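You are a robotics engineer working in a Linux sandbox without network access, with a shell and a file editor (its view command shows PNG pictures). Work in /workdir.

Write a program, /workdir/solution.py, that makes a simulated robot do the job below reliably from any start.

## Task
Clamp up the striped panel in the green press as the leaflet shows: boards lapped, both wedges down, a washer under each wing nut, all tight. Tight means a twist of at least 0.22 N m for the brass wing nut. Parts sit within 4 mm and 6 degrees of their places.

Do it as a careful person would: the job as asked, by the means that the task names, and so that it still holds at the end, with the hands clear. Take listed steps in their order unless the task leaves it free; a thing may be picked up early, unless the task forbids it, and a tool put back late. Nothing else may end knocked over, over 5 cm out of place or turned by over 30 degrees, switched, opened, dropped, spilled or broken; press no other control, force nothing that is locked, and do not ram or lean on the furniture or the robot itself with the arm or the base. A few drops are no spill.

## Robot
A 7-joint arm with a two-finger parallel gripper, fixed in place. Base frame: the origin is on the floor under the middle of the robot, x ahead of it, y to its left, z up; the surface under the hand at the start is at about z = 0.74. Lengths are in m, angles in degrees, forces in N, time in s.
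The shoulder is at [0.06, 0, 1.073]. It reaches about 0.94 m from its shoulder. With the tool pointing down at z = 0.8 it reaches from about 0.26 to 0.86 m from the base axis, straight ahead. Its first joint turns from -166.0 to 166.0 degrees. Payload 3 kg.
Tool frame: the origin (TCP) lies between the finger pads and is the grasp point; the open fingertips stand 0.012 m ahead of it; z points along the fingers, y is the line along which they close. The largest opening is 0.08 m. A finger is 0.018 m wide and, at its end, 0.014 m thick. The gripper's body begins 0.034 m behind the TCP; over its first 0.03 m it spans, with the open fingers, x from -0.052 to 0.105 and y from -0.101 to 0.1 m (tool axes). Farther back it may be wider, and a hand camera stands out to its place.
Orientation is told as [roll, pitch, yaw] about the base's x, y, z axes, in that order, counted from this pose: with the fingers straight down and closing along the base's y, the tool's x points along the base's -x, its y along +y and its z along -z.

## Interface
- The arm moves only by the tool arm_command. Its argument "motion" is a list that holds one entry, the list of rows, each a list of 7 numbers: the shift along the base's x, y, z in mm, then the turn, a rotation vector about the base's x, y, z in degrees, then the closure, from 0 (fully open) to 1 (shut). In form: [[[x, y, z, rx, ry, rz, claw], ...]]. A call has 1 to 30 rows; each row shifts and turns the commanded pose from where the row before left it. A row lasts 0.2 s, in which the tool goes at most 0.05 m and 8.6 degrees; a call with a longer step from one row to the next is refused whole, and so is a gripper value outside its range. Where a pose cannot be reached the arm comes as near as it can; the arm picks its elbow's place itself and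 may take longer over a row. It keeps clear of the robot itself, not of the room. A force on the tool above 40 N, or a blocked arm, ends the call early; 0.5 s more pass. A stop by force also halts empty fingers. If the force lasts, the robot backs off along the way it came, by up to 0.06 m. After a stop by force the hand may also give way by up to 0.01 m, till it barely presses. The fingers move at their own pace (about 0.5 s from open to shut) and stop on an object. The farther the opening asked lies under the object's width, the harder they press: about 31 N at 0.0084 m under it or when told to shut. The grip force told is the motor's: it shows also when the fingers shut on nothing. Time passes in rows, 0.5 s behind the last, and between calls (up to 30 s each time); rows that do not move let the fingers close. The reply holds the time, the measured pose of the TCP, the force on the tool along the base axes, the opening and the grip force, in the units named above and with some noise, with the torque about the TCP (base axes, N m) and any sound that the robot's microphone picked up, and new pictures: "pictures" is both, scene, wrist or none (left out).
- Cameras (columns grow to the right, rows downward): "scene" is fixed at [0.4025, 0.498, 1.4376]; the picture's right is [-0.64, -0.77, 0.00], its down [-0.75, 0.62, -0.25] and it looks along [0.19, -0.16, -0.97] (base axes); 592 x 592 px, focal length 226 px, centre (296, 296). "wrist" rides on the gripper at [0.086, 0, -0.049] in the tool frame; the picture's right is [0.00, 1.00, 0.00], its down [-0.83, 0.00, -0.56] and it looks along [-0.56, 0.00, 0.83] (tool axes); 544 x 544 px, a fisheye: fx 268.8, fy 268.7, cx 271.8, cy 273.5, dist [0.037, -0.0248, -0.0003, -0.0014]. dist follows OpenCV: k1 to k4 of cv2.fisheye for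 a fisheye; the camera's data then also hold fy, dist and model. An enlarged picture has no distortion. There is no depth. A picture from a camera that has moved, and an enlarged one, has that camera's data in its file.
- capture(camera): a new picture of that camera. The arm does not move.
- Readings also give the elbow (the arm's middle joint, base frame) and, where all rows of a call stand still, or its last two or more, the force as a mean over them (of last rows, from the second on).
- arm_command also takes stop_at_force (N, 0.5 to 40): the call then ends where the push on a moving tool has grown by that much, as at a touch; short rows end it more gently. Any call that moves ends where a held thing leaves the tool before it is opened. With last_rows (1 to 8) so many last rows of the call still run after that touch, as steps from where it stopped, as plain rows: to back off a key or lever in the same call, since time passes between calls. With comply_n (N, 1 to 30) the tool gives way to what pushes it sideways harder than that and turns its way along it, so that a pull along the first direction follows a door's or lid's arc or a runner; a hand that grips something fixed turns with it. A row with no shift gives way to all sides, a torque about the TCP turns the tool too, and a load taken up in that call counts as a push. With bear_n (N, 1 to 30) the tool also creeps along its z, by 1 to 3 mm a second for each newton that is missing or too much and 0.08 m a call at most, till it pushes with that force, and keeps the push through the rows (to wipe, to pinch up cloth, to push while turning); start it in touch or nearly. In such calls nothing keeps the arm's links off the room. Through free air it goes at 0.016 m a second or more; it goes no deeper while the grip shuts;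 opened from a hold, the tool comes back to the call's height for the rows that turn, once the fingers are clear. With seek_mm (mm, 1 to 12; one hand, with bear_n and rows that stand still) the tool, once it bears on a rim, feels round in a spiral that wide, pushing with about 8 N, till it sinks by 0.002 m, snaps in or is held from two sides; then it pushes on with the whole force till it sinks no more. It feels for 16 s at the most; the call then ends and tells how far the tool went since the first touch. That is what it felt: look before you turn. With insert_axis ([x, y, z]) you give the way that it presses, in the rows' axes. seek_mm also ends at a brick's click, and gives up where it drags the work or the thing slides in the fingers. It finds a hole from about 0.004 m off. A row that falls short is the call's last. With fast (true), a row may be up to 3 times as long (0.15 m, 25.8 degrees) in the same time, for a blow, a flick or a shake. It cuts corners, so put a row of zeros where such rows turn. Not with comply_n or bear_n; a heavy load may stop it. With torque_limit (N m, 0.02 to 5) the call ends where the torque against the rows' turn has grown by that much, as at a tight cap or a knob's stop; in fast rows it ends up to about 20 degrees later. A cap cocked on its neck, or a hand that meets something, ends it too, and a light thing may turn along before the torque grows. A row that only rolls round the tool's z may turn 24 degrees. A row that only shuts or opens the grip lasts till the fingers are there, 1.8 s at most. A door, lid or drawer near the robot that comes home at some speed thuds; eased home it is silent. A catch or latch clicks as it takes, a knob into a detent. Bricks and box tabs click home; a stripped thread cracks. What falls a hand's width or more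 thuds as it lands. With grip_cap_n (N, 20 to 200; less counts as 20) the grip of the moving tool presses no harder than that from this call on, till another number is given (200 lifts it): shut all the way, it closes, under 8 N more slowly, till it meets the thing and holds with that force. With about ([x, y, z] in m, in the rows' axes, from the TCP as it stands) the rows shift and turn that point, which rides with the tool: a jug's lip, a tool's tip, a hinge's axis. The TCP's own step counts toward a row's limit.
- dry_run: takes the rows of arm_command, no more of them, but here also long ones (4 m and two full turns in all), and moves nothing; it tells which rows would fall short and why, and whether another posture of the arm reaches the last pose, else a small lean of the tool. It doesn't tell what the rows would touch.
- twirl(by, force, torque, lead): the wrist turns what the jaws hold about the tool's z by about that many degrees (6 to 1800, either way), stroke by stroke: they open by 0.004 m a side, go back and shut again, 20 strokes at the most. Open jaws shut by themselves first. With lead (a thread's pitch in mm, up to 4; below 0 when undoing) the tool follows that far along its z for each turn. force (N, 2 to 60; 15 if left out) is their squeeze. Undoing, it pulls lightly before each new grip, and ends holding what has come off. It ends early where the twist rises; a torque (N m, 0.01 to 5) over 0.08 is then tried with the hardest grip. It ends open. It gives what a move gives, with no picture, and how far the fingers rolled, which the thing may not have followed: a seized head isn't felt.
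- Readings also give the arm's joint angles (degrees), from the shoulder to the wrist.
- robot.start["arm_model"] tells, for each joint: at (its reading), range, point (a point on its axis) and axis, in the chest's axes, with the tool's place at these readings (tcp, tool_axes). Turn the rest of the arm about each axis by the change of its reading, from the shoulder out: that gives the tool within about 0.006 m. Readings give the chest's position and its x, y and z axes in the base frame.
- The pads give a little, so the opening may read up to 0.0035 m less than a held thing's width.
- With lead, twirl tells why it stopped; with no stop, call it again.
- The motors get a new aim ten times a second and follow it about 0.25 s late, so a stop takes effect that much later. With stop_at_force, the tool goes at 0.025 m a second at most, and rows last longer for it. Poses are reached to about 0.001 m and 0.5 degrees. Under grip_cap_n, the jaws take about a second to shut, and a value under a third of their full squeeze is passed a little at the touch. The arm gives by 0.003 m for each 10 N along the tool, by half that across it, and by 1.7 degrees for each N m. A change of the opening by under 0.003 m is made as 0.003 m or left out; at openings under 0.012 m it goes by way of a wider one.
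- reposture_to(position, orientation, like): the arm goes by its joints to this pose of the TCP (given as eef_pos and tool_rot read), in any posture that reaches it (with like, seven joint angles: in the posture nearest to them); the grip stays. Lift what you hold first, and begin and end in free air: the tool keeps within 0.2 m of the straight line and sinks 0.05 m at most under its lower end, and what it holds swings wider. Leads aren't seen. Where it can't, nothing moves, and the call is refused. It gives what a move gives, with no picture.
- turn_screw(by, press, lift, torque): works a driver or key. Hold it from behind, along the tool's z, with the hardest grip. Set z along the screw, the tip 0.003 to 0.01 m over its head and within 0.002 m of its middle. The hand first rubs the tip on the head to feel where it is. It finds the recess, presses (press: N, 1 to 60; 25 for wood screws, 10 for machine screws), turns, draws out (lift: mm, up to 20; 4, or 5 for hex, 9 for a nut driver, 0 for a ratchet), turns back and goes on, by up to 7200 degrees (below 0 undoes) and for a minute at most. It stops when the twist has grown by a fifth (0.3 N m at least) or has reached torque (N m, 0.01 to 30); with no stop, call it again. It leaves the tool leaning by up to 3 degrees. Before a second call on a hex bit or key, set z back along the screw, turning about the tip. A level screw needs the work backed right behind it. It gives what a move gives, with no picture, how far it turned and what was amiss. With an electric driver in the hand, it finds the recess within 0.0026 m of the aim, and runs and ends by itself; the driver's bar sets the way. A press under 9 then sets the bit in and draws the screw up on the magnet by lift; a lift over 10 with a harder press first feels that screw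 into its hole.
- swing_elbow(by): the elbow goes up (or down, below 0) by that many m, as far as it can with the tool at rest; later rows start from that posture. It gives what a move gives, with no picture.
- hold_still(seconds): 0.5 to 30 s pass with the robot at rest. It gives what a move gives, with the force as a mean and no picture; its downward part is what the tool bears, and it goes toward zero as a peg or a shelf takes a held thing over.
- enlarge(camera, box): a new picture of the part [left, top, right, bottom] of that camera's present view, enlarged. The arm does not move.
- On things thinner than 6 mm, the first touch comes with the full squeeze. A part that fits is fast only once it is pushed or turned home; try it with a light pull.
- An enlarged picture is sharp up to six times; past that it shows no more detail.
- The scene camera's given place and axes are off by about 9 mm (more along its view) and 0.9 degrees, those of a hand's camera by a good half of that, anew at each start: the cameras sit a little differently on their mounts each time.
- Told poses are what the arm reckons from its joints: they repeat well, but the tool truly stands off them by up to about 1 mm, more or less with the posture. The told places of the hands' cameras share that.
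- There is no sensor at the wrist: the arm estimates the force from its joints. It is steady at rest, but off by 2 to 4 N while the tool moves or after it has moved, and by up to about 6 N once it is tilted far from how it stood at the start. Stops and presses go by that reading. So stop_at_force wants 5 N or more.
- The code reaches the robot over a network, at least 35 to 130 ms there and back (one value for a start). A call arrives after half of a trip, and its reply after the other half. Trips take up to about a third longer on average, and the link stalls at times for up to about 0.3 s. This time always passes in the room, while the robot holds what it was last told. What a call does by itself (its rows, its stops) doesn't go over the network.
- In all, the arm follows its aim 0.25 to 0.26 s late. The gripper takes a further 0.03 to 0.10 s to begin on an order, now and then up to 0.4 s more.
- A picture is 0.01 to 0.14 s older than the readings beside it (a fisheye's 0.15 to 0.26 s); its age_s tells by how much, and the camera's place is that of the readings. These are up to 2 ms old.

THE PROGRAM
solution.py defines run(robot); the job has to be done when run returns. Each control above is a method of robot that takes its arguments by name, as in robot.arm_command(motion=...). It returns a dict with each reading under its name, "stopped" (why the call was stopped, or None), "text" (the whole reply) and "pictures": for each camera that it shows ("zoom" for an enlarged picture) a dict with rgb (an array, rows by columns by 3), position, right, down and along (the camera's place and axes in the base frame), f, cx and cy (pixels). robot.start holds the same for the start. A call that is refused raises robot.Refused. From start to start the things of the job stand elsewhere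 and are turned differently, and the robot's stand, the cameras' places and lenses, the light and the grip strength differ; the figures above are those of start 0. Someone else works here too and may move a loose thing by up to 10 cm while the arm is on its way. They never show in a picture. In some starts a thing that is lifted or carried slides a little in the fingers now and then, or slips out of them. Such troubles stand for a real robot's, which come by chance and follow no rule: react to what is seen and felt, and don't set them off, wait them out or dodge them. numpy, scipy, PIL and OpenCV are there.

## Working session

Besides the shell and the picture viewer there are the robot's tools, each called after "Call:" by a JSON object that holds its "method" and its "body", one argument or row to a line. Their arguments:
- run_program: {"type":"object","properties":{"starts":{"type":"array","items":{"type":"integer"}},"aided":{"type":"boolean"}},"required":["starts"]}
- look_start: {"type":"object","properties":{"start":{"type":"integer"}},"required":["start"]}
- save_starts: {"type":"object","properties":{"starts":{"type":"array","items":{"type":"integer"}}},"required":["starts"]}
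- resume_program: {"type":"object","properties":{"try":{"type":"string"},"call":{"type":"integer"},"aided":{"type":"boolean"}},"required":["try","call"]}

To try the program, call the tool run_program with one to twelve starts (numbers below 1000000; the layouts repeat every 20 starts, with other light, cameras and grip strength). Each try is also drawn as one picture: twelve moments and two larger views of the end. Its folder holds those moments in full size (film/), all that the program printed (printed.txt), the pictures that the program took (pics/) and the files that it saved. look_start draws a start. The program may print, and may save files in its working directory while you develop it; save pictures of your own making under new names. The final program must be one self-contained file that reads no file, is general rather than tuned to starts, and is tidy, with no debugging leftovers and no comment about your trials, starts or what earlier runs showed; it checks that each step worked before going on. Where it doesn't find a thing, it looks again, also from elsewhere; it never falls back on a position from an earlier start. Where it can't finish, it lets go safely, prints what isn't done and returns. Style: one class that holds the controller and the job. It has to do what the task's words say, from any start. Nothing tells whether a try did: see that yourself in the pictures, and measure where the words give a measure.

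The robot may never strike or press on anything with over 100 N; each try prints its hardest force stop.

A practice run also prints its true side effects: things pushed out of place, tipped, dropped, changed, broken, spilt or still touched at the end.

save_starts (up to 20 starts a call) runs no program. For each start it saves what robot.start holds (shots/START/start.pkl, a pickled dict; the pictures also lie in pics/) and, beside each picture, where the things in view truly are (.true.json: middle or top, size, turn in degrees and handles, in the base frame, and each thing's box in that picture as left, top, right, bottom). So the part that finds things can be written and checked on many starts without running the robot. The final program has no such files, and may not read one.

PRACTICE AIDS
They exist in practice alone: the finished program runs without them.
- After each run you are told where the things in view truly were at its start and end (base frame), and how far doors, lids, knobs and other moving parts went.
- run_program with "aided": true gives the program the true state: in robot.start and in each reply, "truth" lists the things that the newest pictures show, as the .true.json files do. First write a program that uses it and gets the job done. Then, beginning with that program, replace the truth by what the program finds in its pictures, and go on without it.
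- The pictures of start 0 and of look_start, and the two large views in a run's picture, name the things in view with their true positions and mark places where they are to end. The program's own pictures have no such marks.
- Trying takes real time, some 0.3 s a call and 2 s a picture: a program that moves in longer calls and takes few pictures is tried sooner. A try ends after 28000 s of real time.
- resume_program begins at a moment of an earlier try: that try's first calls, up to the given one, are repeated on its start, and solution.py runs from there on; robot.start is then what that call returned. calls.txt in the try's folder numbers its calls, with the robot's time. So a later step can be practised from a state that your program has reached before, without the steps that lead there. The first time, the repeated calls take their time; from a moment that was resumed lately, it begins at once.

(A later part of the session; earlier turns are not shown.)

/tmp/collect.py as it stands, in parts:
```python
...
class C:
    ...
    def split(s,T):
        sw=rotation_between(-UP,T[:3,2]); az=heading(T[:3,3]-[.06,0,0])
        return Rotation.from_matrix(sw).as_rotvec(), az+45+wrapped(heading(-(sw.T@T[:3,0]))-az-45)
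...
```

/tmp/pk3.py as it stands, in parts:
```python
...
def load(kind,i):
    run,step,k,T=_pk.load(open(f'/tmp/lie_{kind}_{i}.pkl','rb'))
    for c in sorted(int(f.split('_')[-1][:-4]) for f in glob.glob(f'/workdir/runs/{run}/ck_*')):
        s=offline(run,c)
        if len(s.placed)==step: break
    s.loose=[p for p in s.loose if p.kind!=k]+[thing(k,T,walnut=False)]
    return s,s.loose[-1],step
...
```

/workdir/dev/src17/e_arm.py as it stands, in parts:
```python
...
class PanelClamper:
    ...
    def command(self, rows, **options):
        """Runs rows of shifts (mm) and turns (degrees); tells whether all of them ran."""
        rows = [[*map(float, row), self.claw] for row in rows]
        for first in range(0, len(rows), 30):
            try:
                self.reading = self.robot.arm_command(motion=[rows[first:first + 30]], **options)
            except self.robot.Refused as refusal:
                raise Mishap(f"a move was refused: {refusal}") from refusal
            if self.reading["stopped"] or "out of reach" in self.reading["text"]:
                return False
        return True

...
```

Call:
{"method": "run_program", "body": {
  "starts": [203,204,205,206,207,208,209,210,212,213,214,215]
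}}

```text
start 203: the program ran to its end; ended at 1678 s after 1170 calls; force stops 0; side effects: none; picture: runs/058_start203/film.png
truly, at the start (base frame, m): walnut edge board middle [0.525, 0.332, 0.755], turned -87.0 degrees; pale lapped board middle [0.506, 0.557, 0.754], turned 97.0 degrees; walnut lapped board middle [0.286, 0.435, 0.755], turned 15.0 degrees; pale lapped board middle [0.521, 0.396, 0.755], turned -87.0 degrees; walnut lapped board middle [0.518, 0.46, 0.755], turned -87.0 degrees; pale edge board middle [0.39, 0.456, 0.755], turned 3.0 degrees; beech wedge middle [0.397, 0.328, 0.774], turned -87.0 degrees; beech wedge middle [0.358, 0.316, 0.774], turned 115.0 degrees; oak caul middle [0.5, -0.11, 0.756], turned 4.0 degrees; thick washer middle [0.534, -0.314, 0.758], turned -86.0 degrees; oak caul middle [0.503, -0.158, 0.756], turned 4.0 degrees; thick washer middle [0.574, -0.311, 0.758], turned -86.0 degrees; oak caul middle [0.507, -0.206, 0.756], turned 4.0 degrees; thick washer middle [0.613, -0.308, 0.758], turned -86.0 degrees; oak caul middle [0.51, -0.254, 0.756], turned 4.0 degrees; thick washer middle [0.652, -0.306, 0.758], turned -86.0 degrees
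truly, at the end (base frame, m): walnut edge board middle [0.467, 0.204, 0.783], turned -84.0 degrees; pale lapped board middle [0.477, 0.115, 0.783], turned -84.0 degrees; walnut lapped board middle [0.474, 0.145, 0.783], turned -84.0 degrees; pale lapped board middle [0.471, 0.174, 0.783], turned -84.0 degrees; walnut lapped board middle [0.479, 0.085, 0.783], turned -84.0 degrees; pale edge board middle [0.482, 0.055, 0.783], turned -84.0 degrees; beech wedge middle [0.507, 0.027, 0.786], turned -85.0 degrees; beech wedge middle [0.463, 0.022, 0.786], turned 95.0 degrees; oak caul middle [0.419, 0.115, 0.798], turned 96.0 degrees; thick washer middle [0.544, -0.004, 0.807], turned -62.0 degrees; oak caul middle [0.42, 0.116, 0.768], turned 96.0 degrees; thick washer middle [0.433, -0.015, 0.808], turned -62.0 degrees; oak caul middle [0.531, 0.127, 0.798], turned 96.0 degrees; thick washer middle [0.518, 0.258, 0.808], turned -62.0 degrees; oak caul middle [0.53, 0.127, 0.768], turned 96.0 degrees; thick washer middle [0.406, 0.247, 0.808], turned -62.0 degrees
The panel is clamped up.

start 204: the program ran to its end; ended at 1736 s after 1145 calls; force stops 0; side effects: none; picture: runs/058_start204/film.png
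truly, at the start (base frame, m): walnut edge board middle [0.482, 0.423, 0.755], turned -83.0 degrees; pale lapped board middle [0.52, 0.643, 0.755], turned -66.0 degrees; walnut lapped board middle [0.238, 0.578, 0.755], turned 155.0 degrees; pale lapped board middle [0.474, 0.487, 0.755], turned -83.0 degrees; walnut lapped board middle [0.466, 0.55, 0.755], turned -83.0 degrees; pale edge board middle [0.338, 0.538, 0.755], turned 7.0 degrees; beech wedge middle [0.392, 0.628, 0.774], turned -60.0 degrees; beech wedge middle [0.246, 0.377, 0.774], turned -2.0 degrees; oak caul middle [0.398, -0.024, 0.756], turned 6.0 degrees; thick washer middle [0.439, -0.226, 0.758], turned -84.0 degrees; oak caul middle [0.403, -0.071, 0.756], turned 6.0 degrees; thick washer middle [0.479, -0.222, 0.758], turned -84.0 degrees; oak caul middle [0.408, -0.119, 0.756], turned 6.0 degrees; thick washer middle [0.518, -0.218, 0.758], turned -84.0 degrees; oak caul middle [0.413, -0.167, 0.756], turned 6.0 degrees; thick washer middle [0.557, -0.214, 0.758], turned -84.0 degrees
truly, at the end (base frame, m): walnut edge board middle [0.418, 0.263, 0.783], turned -87.0 degrees; pale lapped board middle [0.423, 0.174, 0.783], turned -87.0 degrees; walnut lapped board middle [0.421, 0.204, 0.783], turned -87.0 degrees; pale lapped board middle [0.419, 0.233, 0.783], turned -87.0 degrees; walnut lapped board middle [0.425, 0.144, 0.783], turned -87.0 degrees; pale edge board middle [0.426, 0.114, 0.783], turned -87.0 degrees; beech wedge middle [0.406, 0.082, 0.786], turned -87.0 degrees; beech wedge middle [0.45, 0.085, 0.786], turned -87.0 degrees; oak caul middle [0.367, 0.177, 0.798], turned 93.0 degrees; thick washer middle [0.471, 0.315, 0.808], turned -64.0 degrees; oak caul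 middle [0.478, 0.183, 0.798], turned 93.0 degrees; thick washer middle [0.486, 0.052, 0.808], turned -64.0 degrees; oak caul middle [0.479, 0.183, 0.768], turned 93.0 degrees; thick washer middle [0.373, 0.046, 0.807], turned -64.0 degrees; oak caul middle [0.366, 0.176, 0.768], turned 93.0 degrees; thick washer middle [0.359, 0.309, 0.808], turned -65.0 degrees
The panel is clamped up.

start 205: the program ran to its end; ended at 1724 s after 1179 calls; force stops 0; side effects: none; picture: runs/058_start205/film.png
truly, at the start (base frame, m): walnut edge board middle [0.56, 0.465, 0.755], turned -87.0 degrees; pale lapped board middle [0.55, 0.657, 0.755], turned -87.0 degrees; walnut lapped board middle [0.301, 0.561, 0.75], turned 3.0 degrees; pale lapped board middle [0.557, 0.529, 0.755], turned -87.0 degrees; walnut lapped board middle [0.553, 0.593, 0.755], turned -87.0 degrees; pale edge board middle [0.419, 0.564, 0.755], turned -9.0 degrees; beech wedge middle [0.446, 0.433, 0.774], turned -27.0 degrees; beech wedge middle [0.347, 0.436, 0.774], turned -154.0 degrees; oak caul middle [0.456, -0.003, 0.756], turned 1.0 degrees; thick washer middle [0.478, -0.208, 0.758], turned -89.0 degrees; oak caul middle [0.456, -0.051, 0.756], turned 1.0 degrees; thick washer middle [0.517, -0.208, 0.758], turned -89.0 degrees; oak caul middle [0.457, -0.099, 0.756], turned 1.0 degrees; thick washer middle [0.557, -0.208, 0.758], turned -89.0 degrees; oak caul middle [0.457, -0.147, 0.756], turned 1.0 degrees; thick washer middle [0.596, -0.207, 0.758], turned -89.0 degrees
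truly, at the end (base frame, m): walnut edge board middle [0.485, 0.301, 0.783], turned -92.0 degrees; pale lapped board middle [0.482, 0.211, 0.783], turned -92.0 degrees; walnut lapped board middle [0.48, 0.182, 0.783], turned -92.0 degrees; pale lapped board middle [0.483, 0.271, 0.783], turned -92.0 degrees; walnut lapped board middle [0.483, 0.241, 0.783], turned -92.0 degrees; pale edge board middle [0.48, 0.152, 0.783], turned -92.0 degrees; beech wedge middle [0.5, 0.12, 0.786], turned -92.0 degrees; beech wedge middle [0.456, 0.122, 0.786], turned 88.0 degrees; oak caul middle [0.426, 0.22, 0.798], turned -92.0 degrees; thick washer middle [0.431, 0.352, 0.808], turned -116.0 degrees; oak caul middle [0.538, 0.216, 0.798], turned 88.0 degrees; thick washer middle [0.543, 0.348, 0.808], turned -115.0 degrees; oak caul middle [0.425, 0.219, 0.768], turned 88.0 degrees; thick washer middle [0.533, 0.084, 0.807], turned -70.0 degrees; oak caul middle [0.537, 0.216, 0.768], turned 88.0 degrees; thick washer middle [0.422, 0.088, 0.808], turned 102.0 degrees
The panel is clamped up.

start 206: the program ran to its end; ended at 1970 s after 1264 calls; force stops 0; side effects: none; picture: runs/058_start206/film.png
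truly, at the start (base frame, m): walnut edge board middle [0.58, 0.294, 0.755], turned -97.0 degrees; pale lapped board middle [0.604, 0.485, 0.755], turned -97.0 degrees; walnut lapped board middle [0.4, 0.45, 0.755], turned -7.0 degrees; pale lapped board middle [0.588, 0.358, 0.755], turned -97.0 degrees; walnut lapped board middle [0.596, 0.421, 0.755], turned -97.0 degrees; pale edge board middle [0.456, 0.466, 0.755], turned 171.0 degrees; beech wedge middle [0.444, 0.257, 0.763], turned -95.0 degrees; beech wedge middle [0.401, 0.292, 0.774], turned -28.0 degrees; oak caul middle [0.452, -0.144, 0.756], turned -11.0 degrees; thick washer middle [0.433, -0.35, 0.758], turned -101.0 degrees; oak caul middle [0.443, -0.191, 0.756], turned -11.0 degrees; thick washer middle [0.472, -0.357, 0.758], turned -101.0 degrees; oak caul middle [0.434, -0.238, 0.756], turned -11.0 degrees; thick washer middle [0.511, -0.365, 0.758], turned -101.0 degrees; oak caul middle [0.425, -0.285, 0.756], turned -11.0 degrees; thick washer middle [0.549, -0.372, 0.758], turned -101.0 degrees
truly, at the end (base frame, m): walnut edge board middle [0.495, 0.16, 0.783], turned -97.0 degrees; pale lapped board middle [0.483, 0.071, 0.783], turned -97.0 degrees; walnut lapped board middle [0.488, 0.1, 0.783], turned -97.0 degrees; pale lapped board middle [0.492, 0.13, 0.783], turned -97.0 degrees; walnut lapped board middle [0.48, 0.041, 0.783], turned -97.0 degrees; pale edge board middle [0.475, 0.012, 0.783], turned -97.0 degrees; beech wedge middle [0.45, -0.016, 0.786], turned 82.0 degrees; beech wedge middle [0.494, -0.022, 0.786], turned -98.0 degrees; oak caul middle [0.429, 0.084, 0.798], turned 83.0 degrees; thick washer middle [0.412, -0.047, 0.808], turned -94.0 degrees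; oak caul middle [0.429, 0.084, 0.768], turned 82.0 degrees; thick washer middle [0.523, -0.061, 0.807], turned -109.0 degrees; oak caul middle [0.54, 0.069, 0.768], turned 83.0 degrees; thick washer middle [0.557, 0.201, 0.808], turned -110.0 degrees; oak caul middle [0.541, 0.07, 0.798], turned 83.0 degrees; thick washer middle [0.446, 0.215, 0.808], turned -108.0 degrees
A try with the first board failed: the first board is no longer where it was.
A try with the nut failed: the arm was stopped on its way: stopped in row 22: the held thing left the tool; the commanded pose is now the measured one.
The panel is clamped up.

start 207: the program ran to its end; ended at 1888 s after 1233 calls; force stops 0; side effects: none; picture: runs/058_start207/film.png
truly, at the start (base frame, m): walnut edge board middle [0.422, 0.49, 0.755], turned -77.0 degrees; pale lapped board middle [0.38, 0.678, 0.755], turned -77.0 degrees; walnut lapped board middle [0.16, 0.624, 0.755], turned -140.0 degrees; pale lapped board middle [0.408, 0.553, 0.755], turned -77.0 degrees; walnut lapped board middle [0.394, 0.615, 0.755], turned -77.0 degrees; pale edge board middle [0.268, 0.591, 0.755], turned 13.0 degrees; beech wedge middle [0.273, 0.475, 0.774], turned -117.0 degrees; beech wedge middle [0.31, 0.413, 0.762], turned -77.0 degrees; oak caul middle [0.441, 0.056, 0.756], turned 15.0 degrees; thick washer middle [0.513, -0.138, 0.758], turned -75.0 degrees; oak caul middle [0.454, 0.009, 0.756], turned 15.0 degrees; thick washer middle [0.551, -0.128, 0.758], turned -75.0 degrees; oak caul middle [0.466, -0.037, 0.756], turned 15.0 degrees; thick washer middle [0.589, -0.118, 0.758], turned -75.0 degrees; oak caul middle [0.478, -0.084, 0.756], turned 15.0 degrees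; thick washer middle [0.628, -0.108, 0.758], turned -75.0 degrees
truly, at the end (base frame, m): walnut edge board middle [0.389, 0.334, 0.783], turned -78.0 degrees; pale lapped board middle [0.396, 0.305, 0.783], turned -78.0 degrees; walnut lapped board middle [0.413, 0.218, 0.783], turned -78.0 degrees; pale lapped board middle [0.407, 0.247, 0.783], turned -78.0 degrees; walnut lapped board middle [0.402, 0.276, 0.783], turned -78.0 degrees; pale edge board middle [0.42, 0.188, 0.783], turned -77.0 degrees; beech wedge middle [0.449, 0.163, 0.786], turned 102.0 degrees; beech wedge middle [0.406, 0.153, 0.786], turned 101.0 degrees; oak caul middle [0.352, 0.242, 0.798], turned -78.0 degrees; thick washer middle [0.379, 0.112, 0.807], turned -63.0 degrees; oak caul middle [0.461, 0.265, 0.798], turned 102.0 degrees; thick washer middle [0.489, 0.136, 0.808], turned -57.0 degrees; oak caul middle [0.461, 0.264, 0.768], turned 102.0 degrees; thick washer middle [0.433, 0.394, 0.808], turned -53.0 degrees; oak caul middle [0.351, 0.241, 0.768], turned 102.0 degrees; thick washer middle [0.324, 0.37, 0.808], turned -53.0 degrees
The panel is clamped up.

start 208: the program ran to its end; ended at 2301 s after 1587 calls; force stops 0; side effects: none; picture: runs/058_start208/film.png
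truly, at the start (base frame, m): walnut edge board middle [0.093, 0.694, 0.755], turned -37.0 degrees; pale lapped board middle [-0.06, 0.81, 0.755], turned -37.0 degrees; walnut lapped board middle [-0.195, 0.668, 0.755], turned -133.0 degrees; pale lapped board middle [0.042, 0.733, 0.755], turned -37.0 degrees; walnut lapped board middle [-0.009, 0.771, 0.755], turned -37.0 degrees; pale edge board middle [-0.09, 0.671, 0.755], turned 53.0 degrees; beech wedge middle [0.013, 0.594, 0.774], turned -37.0 degrees; beech wedge middle [-0.048, 0.516, 0.774], turned 155.0 degrees; oak caul middle [0.36, 0.41, 0.748], turned -131.0 degrees; thick washer middle [0.554, 0.255, 0.758], turned -38.0 degrees; oak caul middle [0.417, 0.337, 0.756], turned 52.0 degrees; thick washer middle [0.578, 0.286, 0.758], turned -38.0 degrees; oak caul middle [0.455, 0.307, 0.756], turned 52.0 degrees; thick washer middle [0.602, 0.318, 0.758], turned -38.0 degrees; oak caul middle [0.492, 0.278, 0.756], turned 52.0 degrees; thick washer middle [0.626, 0.349, 0.758], turned -38.0 degrees
truly, at the end (base frame, m): walnut edge board middle [0.148, 0.561, 0.783], turned -38.0 degrees; pale lapped board middle [0.219, 0.506, 0.783], turned -38.0 degrees; walnut lapped board middle [0.241, 0.486, 0.783], turned -38.0 degrees; pale lapped board middle [0.172, 0.543, 0.783], turned -38.0 degrees; walnut lapped board middle [0.195, 0.524, 0.783], turned -38.0 degrees; pale edge board middle [0.266, 0.468, 0.783], turned -38.0 degrees; beech wedge middle [0.304, 0.466, 0.786], turned 142.0 degrees; beech wedge middle [0.276, 0.432, 0.786], turned 142.0 degrees; oak caul middle [0.179, 0.466, 0.798], turned -38.0 degrees; thick washer middle [0.351, 0.471, 0.808], turned -15.0 degrees; oak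 caul middle [0.248, 0.553, 0.768], turned 142.0 degrees; thick washer middle [0.283, 0.383, 0.807], turned -17.0 degrees; oak caul middle [0.179, 0.465, 0.768], turned 142.0 degrees; thick washer middle [0.075, 0.547, 0.808], turned -45.0 degrees; oak caul middle [0.249, 0.553, 0.798], turned 142.0 degrees; thick washer middle [0.144, 0.634, 0.808], turned -17.0 degrees
A try with the caul failed: the arm was stopped on its way: stopped in row 4: the held thing left the tool; the commanded pose is now the measured one.
A try with the caul failed: the caul did not come up.
A try with the washer failed: the arm was stopped on its way: stopped in row 14: the held thing left the tool; the commanded pose is now the measured one.
A try with the washer failed: the arm was stopped on its way: stopped in row 3: the held thing left the tool; the commanded pose is now the measured one.
A try with the nut failed: the fingers did not close on the nut.
The panel is clamped up.

start 209: the program ran to its end; ended at 1751 s after 1189 calls; force stops 0; side effects: none; picture: runs/058_start209/film.png
truly, at the start (base frame, m): walnut edge board middle [0.493, 0.464, 0.755], turned -82.0 degrees; pale lapped board middle [0.464, 0.69, 0.754], turned -61.0 degrees; walnut lapped board middle [0.278, 0.566, 0.755], turned 8.0 degrees; pale lapped board middle [0.484, 0.528, 0.755], turned -82.0 degrees; walnut lapped board middle [0.475, 0.591, 0.755], turned -82.0 degrees; pale edge board middle [0.348, 0.576, 0.755], turned 8.0 degrees; beech wedge middle [0.346, 0.435, 0.774], turned -76.0 degrees; beech wedge middle [0.262, 0.442, 0.774], turned 2.0 degrees; oak caul middle [0.526, 0.039, 0.756], turned 12.0 degrees; thick washer middle [0.588, -0.158, 0.758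], turned -78.0 degrees; oak caul middle [0.536, -0.008, 0.756], turned 12.0 degrees; thick washer middle [0.627, -0.15, 0.758], turned -78.0 degrees; oak caul middle [0.546, -0.055, 0.756], turned 12.0 degrees; thick washer middle [0.665, -0.142, 0.758], turned -78.0 degrees; oak caul middle [0.556, -0.102, 0.756], turned 12.0 degrees; thick washer middle [0.704, -0.134, 0.758], turned -78.0 degrees
truly, at the end (base frame, m): walnut edge board middle [0.471, 0.317, 0.783], turned -78.0 degrees; pale lapped board middle [0.489, 0.23, 0.783], turned -78.0 degrees; walnut lapped board middle [0.483, 0.259, 0.783], turned -78.0 degrees; pale lapped board middle [0.478, 0.288, 0.783], turned -78.0 degrees; walnut lapped board middle [0.495, 0.201, 0.783], turned -78.0 degrees; pale edge board middle [0.503, 0.171, 0.783], turned -78.0 degrees; beech wedge middle [0.53, 0.146, 0.786], turned 102.0 degrees; beech wedge middle [0.487, 0.136, 0.786], turned -78.0 degrees; oak caul middle [0.434, 0.224, 0.798], turned -78.0 degrees; thick washer middle [0.571, 0.119, 0.807], turned -101.0 degrees; oak caul middle [0.543, 0.247, 0.798], turned 102.0 degrees; thick washer middle [0.406, 0.353, 0.808], turned -81.0 degrees; oak caul middle [0.434, 0.224, 0.768], turned 102.0 degrees; thick washer middle [0.515, 0.376, 0.808], turned -78.0 degrees; oak caul middle [0.542, 0.247, 0.768], turned 102.0 degrees; thick washer middle [0.462, 0.096, 0.808], turned -81.0 degrees
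The panel is clamped up.

start 210: the program ran to its end; ended at 1682 s after 1161 calls; force stops 0; side effects: none; picture: runs/058_start210/film.png
truly, at the start (base frame, m): walnut edge board middle [0.219, 0.621, 0.755], turned -45.0 degrees; pale lapped board middle [0.049, 0.78, 0.751], turned -44.0 degrees; walnut lapped board middle [-0.034, 0.549, 0.755], turned -163.0 degrees; pale lapped board middle [0.174, 0.667, 0.755], turned -45.0 degrees; walnut lapped board middle [0.129, 0.712, 0.755], turned -45.0 degrees; pale edge board middle [0.035, 0.625, 0.755], turned 45.0 degrees; beech wedge middle [0.075, 0.503, 0.774], turned -112.0 degrees; beech wedge middle [0.068, 0.445, 0.774], turned -13.0 degrees; oak caul middle [0.476, 0.267, 0.756], turned 43.0 degrees; thick washer middle [0.631, 0.13, 0.758], turned -47.0 degrees; oak caul middle [0.508, 0.232, 0.756], turned 43.0 degrees; thick washer middle [0.66, 0.157, 0.758], turned -47.0 degrees; oak caul middle [0.541, 0.197, 0.756], turned 43.0 degrees; thick washer middle [0.689, 0.185, 0.758], turned -47.0 degrees; oak caul middle [0.574, 0.162, 0.756], turned 43.0 degrees; thick washer middle [0.718, 0.212, 0.758], turned -47.0 degrees
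truly, at the end (base frame, m): walnut edge board middle [0.269, 0.486, 0.783], turned -44.0 degrees; pale lapped board middle [0.334, 0.424, 0.783], turned -44.0 degrees; walnut lapped board middle [0.312, 0.444, 0.783], turned -44.0 degrees; pale lapped board middle [0.29, 0.465, 0.783], turned -44.0 degrees; walnut lapped board middle [0.354, 0.402, 0.783], turned -44.0 degrees; pale edge board middle [0.376, 0.381, 0.783], turned -44.0 degrees; beech wedge middle [0.414, 0.376, 0.786], turned 136.0 degrees; beech wedge middle [0.383, 0.344, 0.786], turned 135.0 degrees; oak caul middle [0.369, 0.467, 0.768], turned 136.0 degrees; thick washer middle [0.462, 0.376, 0.807], turned -20.0 degrees; oak caul middle [0.289, 0.388, 0.768], turned 136.0 degrees; thick washer middle [0.384, 0.296, 0.807], turned -20.0 degrees; oak caul middle [0.29, 0.387, 0.798], turned 136.0 degrees; thick washer middle [0.273, 0.559, 0.808], turned -20.0 degrees; oak caul middle [0.368, 0.468, 0.798], turned 136.0 degrees; thick washer middle [0.195, 0.48, 0.808], turned -22.0 degrees
A try with the lapped board failed: the fingers did not close on the lapped board.
The panel is clamped up.

start 212: the program ran to its end; ended at 2307 s after 1536 calls; force stops 0; side effects: none; picture: runs/058_start212/film.png
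truly, at the start (base frame, m): walnut edge board middle [0.415, 0.607, 0.755], turned -57.0 degrees; pale lapped board middle [0.352, 0.796, 0.755], turned -65.0 degrees; walnut lapped board middle [0.157, 0.597, 0.755], turned -179.0 degrees; pale lapped board middle [0.38, 0.661, 0.755], turned -57.0 degrees; walnut lapped board middle [0.345, 0.715, 0.755], turned -57.0 degrees; pale edge board middle [0.235, 0.648, 0.755], turned 33.0 degrees; beech wedge middle [0.305, 0.541, 0.774], turned -57.0 degrees; beech wedge middle [0.253, 0.417, 0.751], turned -145.0 degrees; oak caul middle [0.594, 0.194, 0.756], turned 33.0 degrees; thick washer middle [0.723, 0.033, 0.758], turned -57.0 degrees; oak caul middle [0.62, 0.154, 0.756], turned 33.0 degrees; thick washer middle [0.756, 0.054, 0.758], turned -57.0 degrees; oak caul middle [0.646, 0.114, 0.756], turned 33.0 degrees; thick washer middle [0.789, 0.076, 0.758], turned -57.0 degrees; oak caul middle [0.673, 0.074, 0.756], turned 33.0 degrees; thick washer middle [0.822, 0.097, 0.758], turned -57.0 degrees
truly, at the end (base frame, m): walnut edge board middle [0.438, 0.451, 0.783], turned -57.0 degrees; pale lapped board middle [0.486, 0.375, 0.783], turned -57.0 degrees; walnut lapped board middle [0.503, 0.351, 0.783], turned -57.0 degrees; pale lapped board middle [0.454, 0.426, 0.783], turned -57.0 degrees; walnut lapped board middle [0.47, 0.401, 0.783], turned -57.0 degrees; pale edge board middle [0.519, 0.325, 0.783], turned -58.0 degrees; beech wedge middle [0.554, 0.31, 0.786], turned 122.0 degrees; beech wedge middle [0.516, 0.287, 0.786], turned 122.0 degrees; oak caul middle [0.436, 0.351, 0.798], turned -58.0 degrees; thick washer middle [0.507, 0.239, 0.807], turned -35.0 degrees; oak caul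 middle [0.53, 0.41, 0.768], turned 123.0 degrees; thick washer middle [0.601, 0.299, 0.808], turned -37.0 degrees; oak caul middle [0.436, 0.35, 0.768], turned 123.0 degrees; thick washer middle [0.365, 0.462, 0.808], turned -80.0 degrees; oak caul middle [0.53, 0.41, 0.798], turned 123.0 degrees; thick washer middle [0.458, 0.522, 0.808], turned -34.0 degrees
A try with the lapped board failed: no lapped board was found.
A try with the washer failed: the arm was stopped on its way: stopped in row 10: the held thing left the tool; the commanded pose is now the measured one.
A try with the nut failed: the arm was stopped on its way: stopped in row 5: the held thing left the tool; the commanded pose is now the measured one.
The panel is clamped up.

start 213: the program ran to its end; ended at 2092 s after 1350 calls; force stops 0; side effects: none; picture: runs/058_start213/film.png
truly, at the start (base frame, m): walnut edge board middle [0.54, 0.332, 0.755], turned -91.0 degrees; pale lapped board middle [0.579, 0.527, 0.755], turned -101.0 degrees; walnut lapped board middle [0.346, 0.469, 0.755], turned -1.0 degrees; pale lapped board middle [0.542, 0.396, 0.755], turned -91.0 degrees; walnut lapped board middle [0.543, 0.46, 0.755], turned -91.0 degrees; pale edge board middle [0.416, 0.467, 0.755], turned -1.0 degrees; beech wedge middle [0.414, 0.278, 0.751], turned -163.0 degrees; beech wedge middle [0.27, 0.369, 0.751], turned 85.0 degrees; oak caul middle [0.461, -0.127, 0.756], turned 4.0 degrees; thick washer middle [0.497, -0.331, 0.758], turned -86.0 degrees; oak caul middle [0.465, -0.175, 0.756], turned 4.0 degrees; thick washer middle [0.536, -0.328, 0.758], turned -86.0 degrees; oak caul middle [0.468, -0.223, 0.756], turned 4.0 degrees; thick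 washer middle [0.575, -0.325, 0.758], turned -86.0 degrees; oak caul middle [0.472, -0.27, 0.756], turned 4.0 degrees; thick washer middle [0.615, -0.322, 0.758], turned -86.0 degrees
truly, at the end (base frame, m): walnut edge board middle [0.471, 0.161, 0.783], turned -90.0 degrees; pale lapped board middle [0.472, 0.131, 0.783], turned -90.0 degrees; walnut lapped board middle [0.472, 0.102, 0.783], turned -90.0 degrees; pale lapped board middle [0.472, 0.072, 0.783], turned -90.0 degrees; walnut lapped board middle [0.472, 0.042, 0.783], turned -90.0 degrees; pale edge board middle [0.472, 0.012, 0.783], turned -90.0 degrees; beech wedge middle [0.45, -0.019, 0.786], turned -89.0 degrees; beech wedge middle [0.494, -0.019, 0.786], turned -90.0 degrees; oak caul middle [0.415, 0.078, 0.768], turned 90.0 degrees; thick washer middle [0.528, -0.053, 0.807], turned -68.0 degrees; oak caul middle [0.527, 0.078, 0.768], turned 90.0 degrees; thick washer middle [0.416, -0.054, 0.808], turned -68.0 degrees; oak caul middle [0.416, 0.078, 0.798], turned 90.0 degrees; thick washer middle [0.528, 0.21, 0.808], turned -68.0 degrees; oak caul middle [0.528, 0.079, 0.798], turned 90.0 degrees; thick washer middle [0.416, 0.21, 0.808], turned -67.0 degrees
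A try with the nut failed: the arm was stopped on its way: stopped in row 27: the held thing left the tool; the commanded pose is now the measured one.
A try with the nut failed: the nut did not come up.
The panel is clamped up.

start 214: the program ran to its end; ended at 1760 s after 1167 calls; force stops 0; side effects: none; picture: runs/058_start214/film.png
truly, at the start (base frame, m): walnut edge board middle [0.499, 0.424, 0.755], turned -82.0 degrees; pale lapped board middle [0.473, 0.614, 0.755], turned -82.0 degrees; walnut lapped board middle [0.285, 0.528, 0.755], turned 8.0 degrees; pale lapped board middle [0.49, 0.487, 0.755], turned -82.0 degrees; walnut lapped board middle [0.482, 0.551, 0.755], turned -82.0 degrees; pale edge board middle [0.354, 0.538, 0.755], turned 8.0 degrees; beech wedge middle [0.33, 0.406, 0.774], turned 130.0 degrees; beech wedge middle [0.279, 0.415, 0.774], turned -168.0 degrees; oak caul middle [0.486, 0.0, 0.756], turned 8.0 degrees; thick washer middle [0.536, -0.201, 0.758], turned -82.0 degrees; oak caul middle [0.493, -0.047, 0.756], turned 8.0 degrees; thick washer middle [0.575, -0.195, 0.758], turned -82.0 degrees; oak caul middle [0.5, -0.095, 0.756], turned 8.0 degrees; thick washer middle [0.614, -0.19, 0.758], turned -82.0 degrees; oak caul middle [0.507, -0.142, 0.756], turned 8.0 degrees; thick washer middle [0.653, -0.184, 0.758], turned -82.0 degrees
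truly, at the end (base frame, m): walnut edge board middle [0.451, 0.281, 0.783], turned -82.0 degrees; pale lapped board middle [0.456, 0.252, 0.783], turned -82.0 degrees; walnut lapped board middle [0.461, 0.222, 0.783], turned -82.0 degrees; pale lapped board middle [0.464, 0.193, 0.783], turned -82.0 degrees; walnut lapped board middle [0.468, 0.163, 0.783], turned -82.0 degrees; pale edge board middle [0.473, 0.133, 0.783], turned -82.0 degrees; beech wedge middle [0.455, 0.1, 0.786], turned -82.0 degrees; beech wedge middle [0.498, 0.105, 0.786], turned 98.0 degrees; oak caul middle [0.408, 0.191, 0.798], turned 98.0 degrees; thick washer middle [0.537, 0.076, 0.808], turned -59.0 degrees; oak caul middle [0.519, 0.206, 0.798], turned 98.0 degrees; thick washer middle [0.426, 0.061, 0.808], turned -59.0 degrees; oak caul middle [0.518, 0.207, 0.768], turned 98.0 degrees; thick washer middle [0.39, 0.322, 0.808], turned -59.0 degrees; oak caul middle [0.408, 0.191, 0.768], turned 98.0 degrees; thick washer middle [0.5, 0.337, 0.808], turned -68.0 degrees
The panel is clamped up.

start 215: the program ran to its end; ended at 1630 s after 1129 calls; force stops 0; side effects: none; picture: runs/058_start215/film.png
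truly, at the start (base frame, m): walnut edge board middle [0.175, 0.647, 0.755], turned -52.0 degrees; pale lapped board middle [0.056, 0.798, 0.755], turned -52.0 degrees; walnut lapped board middle [-0.112, 0.67, 0.755], turned -145.0 degrees; pale lapped board middle [0.135, 0.698, 0.755], turned -52.0 degrees; walnut lapped board middle [0.096, 0.748, 0.755], turned -52.0 degrees; pale edge board middle [-0.007, 0.672, 0.755], turned 38.0 degrees; beech wedge middle [-0.003, 0.523, 0.774], turned 80.0 degrees; beech wedge middle [0.076, 0.492, 0.752], turned -53.0 degrees; oak caul middle [0.412, 0.273, 0.756], turned 37.0 degrees; thick washer middle [0.552, 0.121, 0.758], turned -53.0 degrees; oak caul middle [0.441, 0.235, 0.756], turned 37.0 degrees; thick washer middle [0.584, 0.145, 0.758], turned -53.0 degrees; oak caul middle [0.47, 0.197, 0.756], turned 37.0 degrees; thick washer middle [0.615, 0.169, 0.758], turned -53.0 degrees; oak caul middle [0.499, 0.158, 0.756], turned 37.0 degrees; thick washer middle [0.647, 0.193, 0.758], turned -53.0 degrees
truly, at the end (base frame, m): walnut edge board middle [0.233, 0.507, 0.783], turned -53.0 degrees; pale lapped board middle [0.286, 0.435, 0.783], turned -53.0 degrees; walnut lapped board middle [0.305, 0.412, 0.783], turned -53.0 degrees; pale lapped board middle [0.251, 0.483, 0.783], turned -53.0 degrees; walnut lapped board middle [0.269, 0.46, 0.783], turned -53.0 degrees; pale edge board middle [0.323, 0.387, 0.783], turned -53.0 degrees; beech wedge middle [0.359, 0.376, 0.786], turned -53.0 degrees; beech wedge middle [0.324, 0.349, 0.786], turned -53.0 degrees; oak caul middle [0.238, 0.407, 0.798], turned 127.0 degrees; thick washer middle [0.248, 0.579, 0.808], turned 149.0 degrees; oak caul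 middle [0.328, 0.474, 0.798], turned 127.0 degrees; thick washer middle [0.159, 0.512, 0.808], turned -31.0 degrees; oak caul middle [0.328, 0.474, 0.768], turned 127.0 degrees; thick washer middle [0.407, 0.369, 0.808], turned -31.0 degrees; oak caul middle [0.238, 0.406, 0.768], turned 127.0 degrees; thick washer middle [0.317, 0.301, 0.807], turned -30.0 degrees
The panel is clamped up.
```

```bash
cd /workdir; cmp solution.py dev/final_candidate_058.py && echo same; ls runs/058_start208 runs/058_start208/film; ls runs/058_start208/pics | tail -4; python3 -c "
from PIL import Image; import glob
print(Image.open('runs/058_start208/film.png').size)
for f in sorted(glob.glob('runs/058_start208/film/*.png'))[-3:]: print(f,Image.open(f).size)"; grep -c "left the tool" runs/058_*/printed.txt
```

```text
same
runs/058_start208:
calls.txt
film
film.png
pics
printed.txt
solution.py

runs/058_start208/film:
00_0s.png
01_56s.png
02_133s.png
03_226s.png
04_344s.png
05_531s.png
06_810s.png
07_998s.png
08_1228s.png
09_1515s.png
10_1964s.png
11_2301s.png
979_zoom.json
979_zoom.png
991_zoom.json
991_zoom.png
(1280, 1000)
runs/058_start208/film/09_1515s.png (640, 400)
runs/058_start208/film/10_1964s.png (640, 400)
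runs/058_start208/film/11_2301s.png (640, 400)
runs/058_start203/printed.txt:0
runs/058_start204/printed.txt:0
runs/058_start205/printed.txt:0
runs/058_start206/printed.txt:1
runs/058_start207/printed.txt:0
runs/058_start208/printed.txt:3
runs/058_start209/printed.txt:0
runs/058_start210/printed.txt:0
runs/058_start212/printed.txt:2
runs/058_start213/printed.txt:1
runs/058_start214/printed.txt:0
runs/058_start215/printed.txt:0
```

View /workdir/runs/058_start208/film.png

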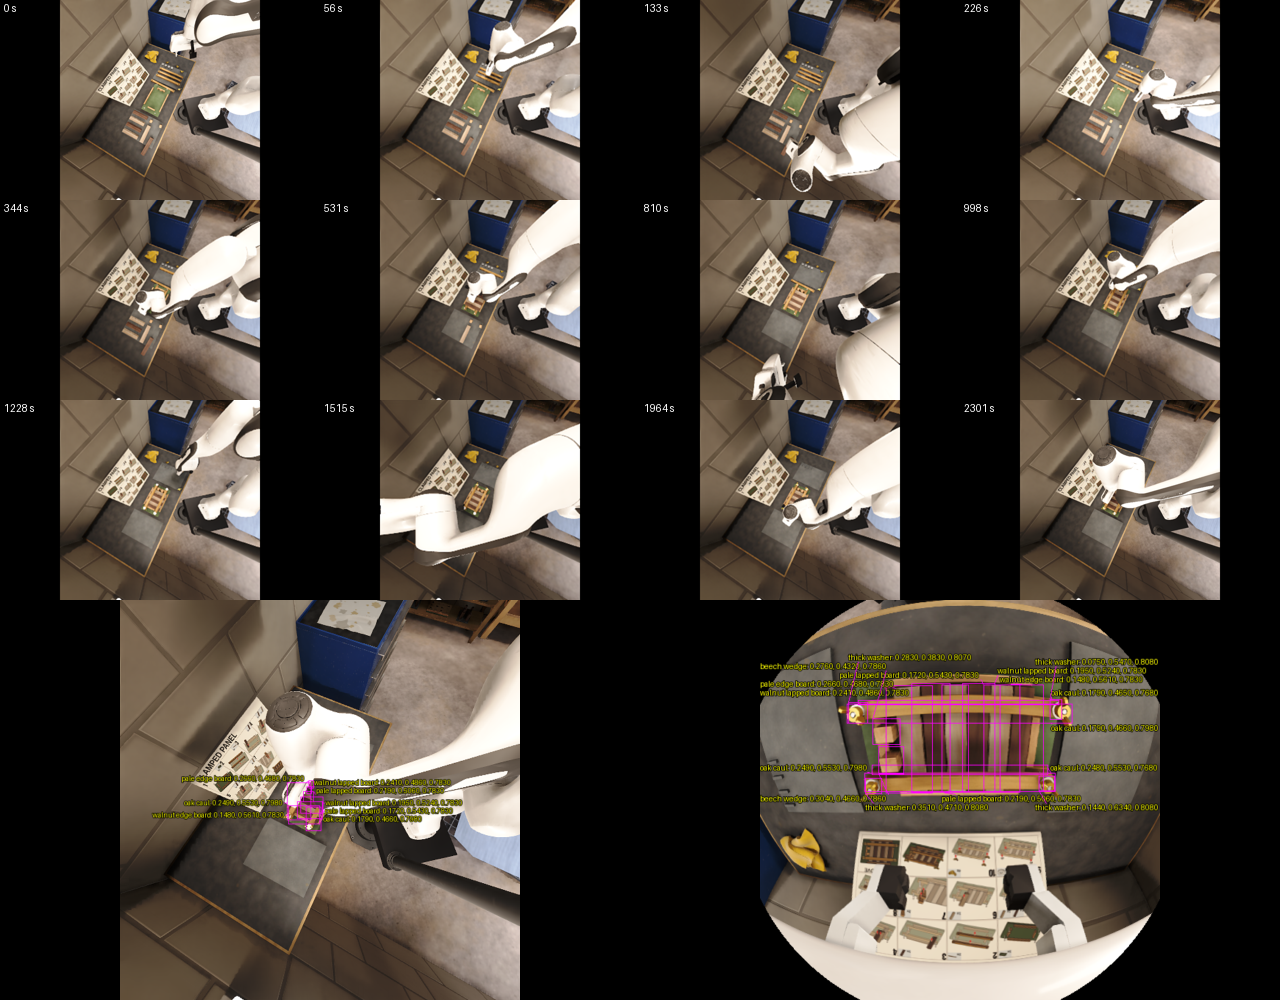

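```bash
cd /workdir && cat > dev/lastnuts.py <<'E'
import sys,glob,os,json,cv2,numpy as np
rows=[]
for d in sorted(glob.glob(f'runs/{sys.argv[1]}_start*')):
    fs=sorted(glob.glob(d+'/pics/*_zoom.png'),key=lambda f:int(os.path.basename(f).split('_')[0]))
    n=[int(os.path.basename(f).split('_')[0]) for f in fs]
    # a visit to a nut begins with two pictures in a row; the picture before that ends the visit before
    starts=[i for i in range(len(n)-1) if n[i+1]==n[i]+1][-4:]
    ends=[s-1 for s in starts[1:]]+[len(n)-1]
    print(d[-3:],'strokes in last pass',[e-s-1 for s,e in zip(starts,ends)])
    ims=[cv2.resize(cv2.imread(fs[e]),(230,230),interpolation=cv2.INTER_AREA) for e in ends]
    cv2.putText(ims[0],d[-3:],(4,22),0,0.8,(0,255,0),2); rows.append(np.hstack(ims))
if len(rows)%2: rows.append(rows[0]*0)
cv2.imwrite('/tmp/a.png',np.vstack([np.hstack(rows[i:i+2]) for i in range(0,len(rows),2)]))
E
python3 dev/lastnuts.py 058; cat dev/torq.py | head -40
```

```text
203 strokes in last pass [1, 1, 1, 1]
204 strokes in last pass [1, 1, 1, 1]
205 strokes in last pass [1, 1, 2, 1]
206 strokes in last pass [1, 1, 2, 1]
207 strokes in last pass [1, 1, 1, 2]
208 strokes in last pass [1, 1, 1, 2]
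209 strokes in last pass [1, 1, 1, 1]
210 strokes in last pass [1, 1, 1, 1]
212 strokes in last pass [1, 1, 1, 1]
213 strokes in last pass [1, 1, 1, 2]
214 strokes in last pass [1, 1, 1, 1]
215 strokes in last pass [1, 1, 1, 1]
_cmd=PanelClamper.command
def _command(s,rows,**k):
    r=_cmd(s,rows,**k)
    if k.get('torque_limit',0)>0.6 and not r:
        keep=s.reading; T=[]
        for i in range(2): _cmd(s,[STILL]); T.append(s.reading['ft_torque'][2])
        _cmd(s,[(0,0,0,0,0,-1.5)]); T.append(s.reading['ft_torque'][2]); _cmd(s,[STILL]); T.append(s.reading['ft_torque'][2]); print('      held',T,s.opening); s.reading=dict(s.reading,stopped=keep['stopped'])
    return r
PanelClamper.command=_command
```

View /tmp/a.png

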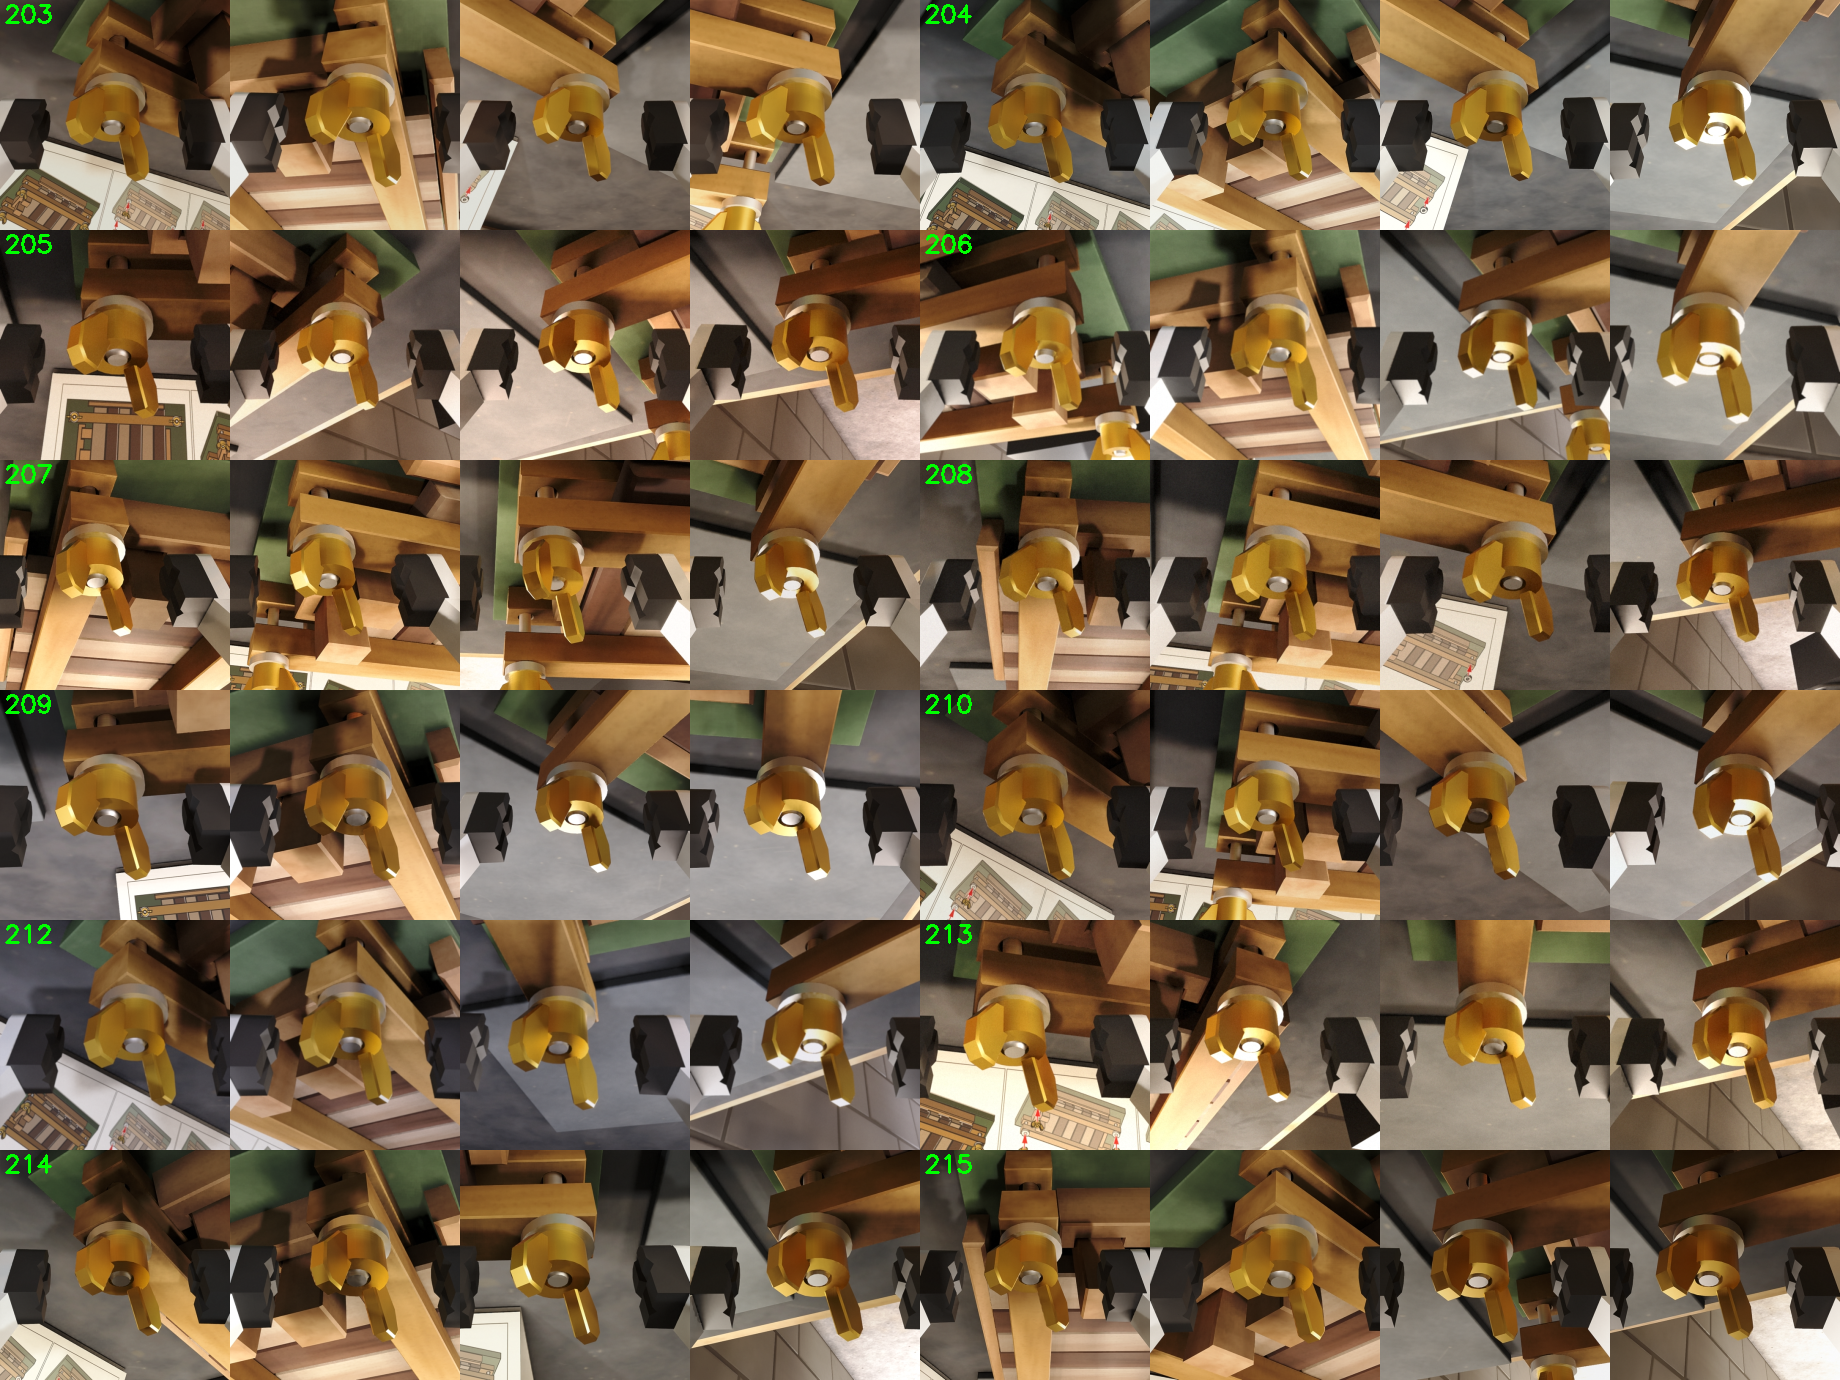

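```bash
cd /workdir && python3 - <<'E'
import sys,glob,os,json,cv2,numpy as np
d='runs/058_start207'
fs=sorted(glob.glob(d+'/pics/*_zoom.png'),key=lambda f:int(os.path.basename(f).split('_')[0]))
n=[int(os.path.basename(f).split('_')[0]) for f in fs]
starts=[i for i in range(len(n)-1) if n[i+1]==n[i]+1][-8:]
ends=[s-1 for s in starts[1:]]+[len(n)-1]
rows=[]
for k,(s,e) in enumerate(zip(starts,ends)):
    ims=[]; ys=[]
    for i in range(s+1,e+1):
        j=json.load(open(fs[i][:-4]+'.json')); r=j['right']; y=np.degrees(np.arctan2(r[1],r[0])); ys.append((n[i],round(y)))
        im=cv2.resize(cv2.imread(fs[i]),(300,300),interpolation=cv2.INTER_AREA); cv2.putText(im,f'pass{k//4+1} nut{k%4+1} #{n[i]} {y:.0f}',(4,22),0,0.6,(0,255,0),2); ims.append(im)
    print(k//4+1,k%4+1,ys)
    if k%4>=2: rows.append(np.hstack((ims+[ims[0]*0]*4)[:4]))
cv2.imwrite('/tmp/a.png',np.vstack(rows))
E
tail -48 runs/058_start207/calls.txt | tr '\n' ';' | sed 's/arm_command/a/g'
```

```text
1 1 [(1167, 122), (1176, 61), (1182, -154)]
1 2 [(1189, 143), (1199, 62), (1205, 134)]
1 3 [(1210, 133), (1219, 120)]
1 4 [(1224, -152), (1233, -169)]
2 1 [(1238, -144), (1247, -157)]
2 2 [(1252, 135), (1261, 117)]
2 3 [(1267, -59), (1276, -73)]
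2 4 [(1281, -169), (1290, 94), (1296, -148)]
```

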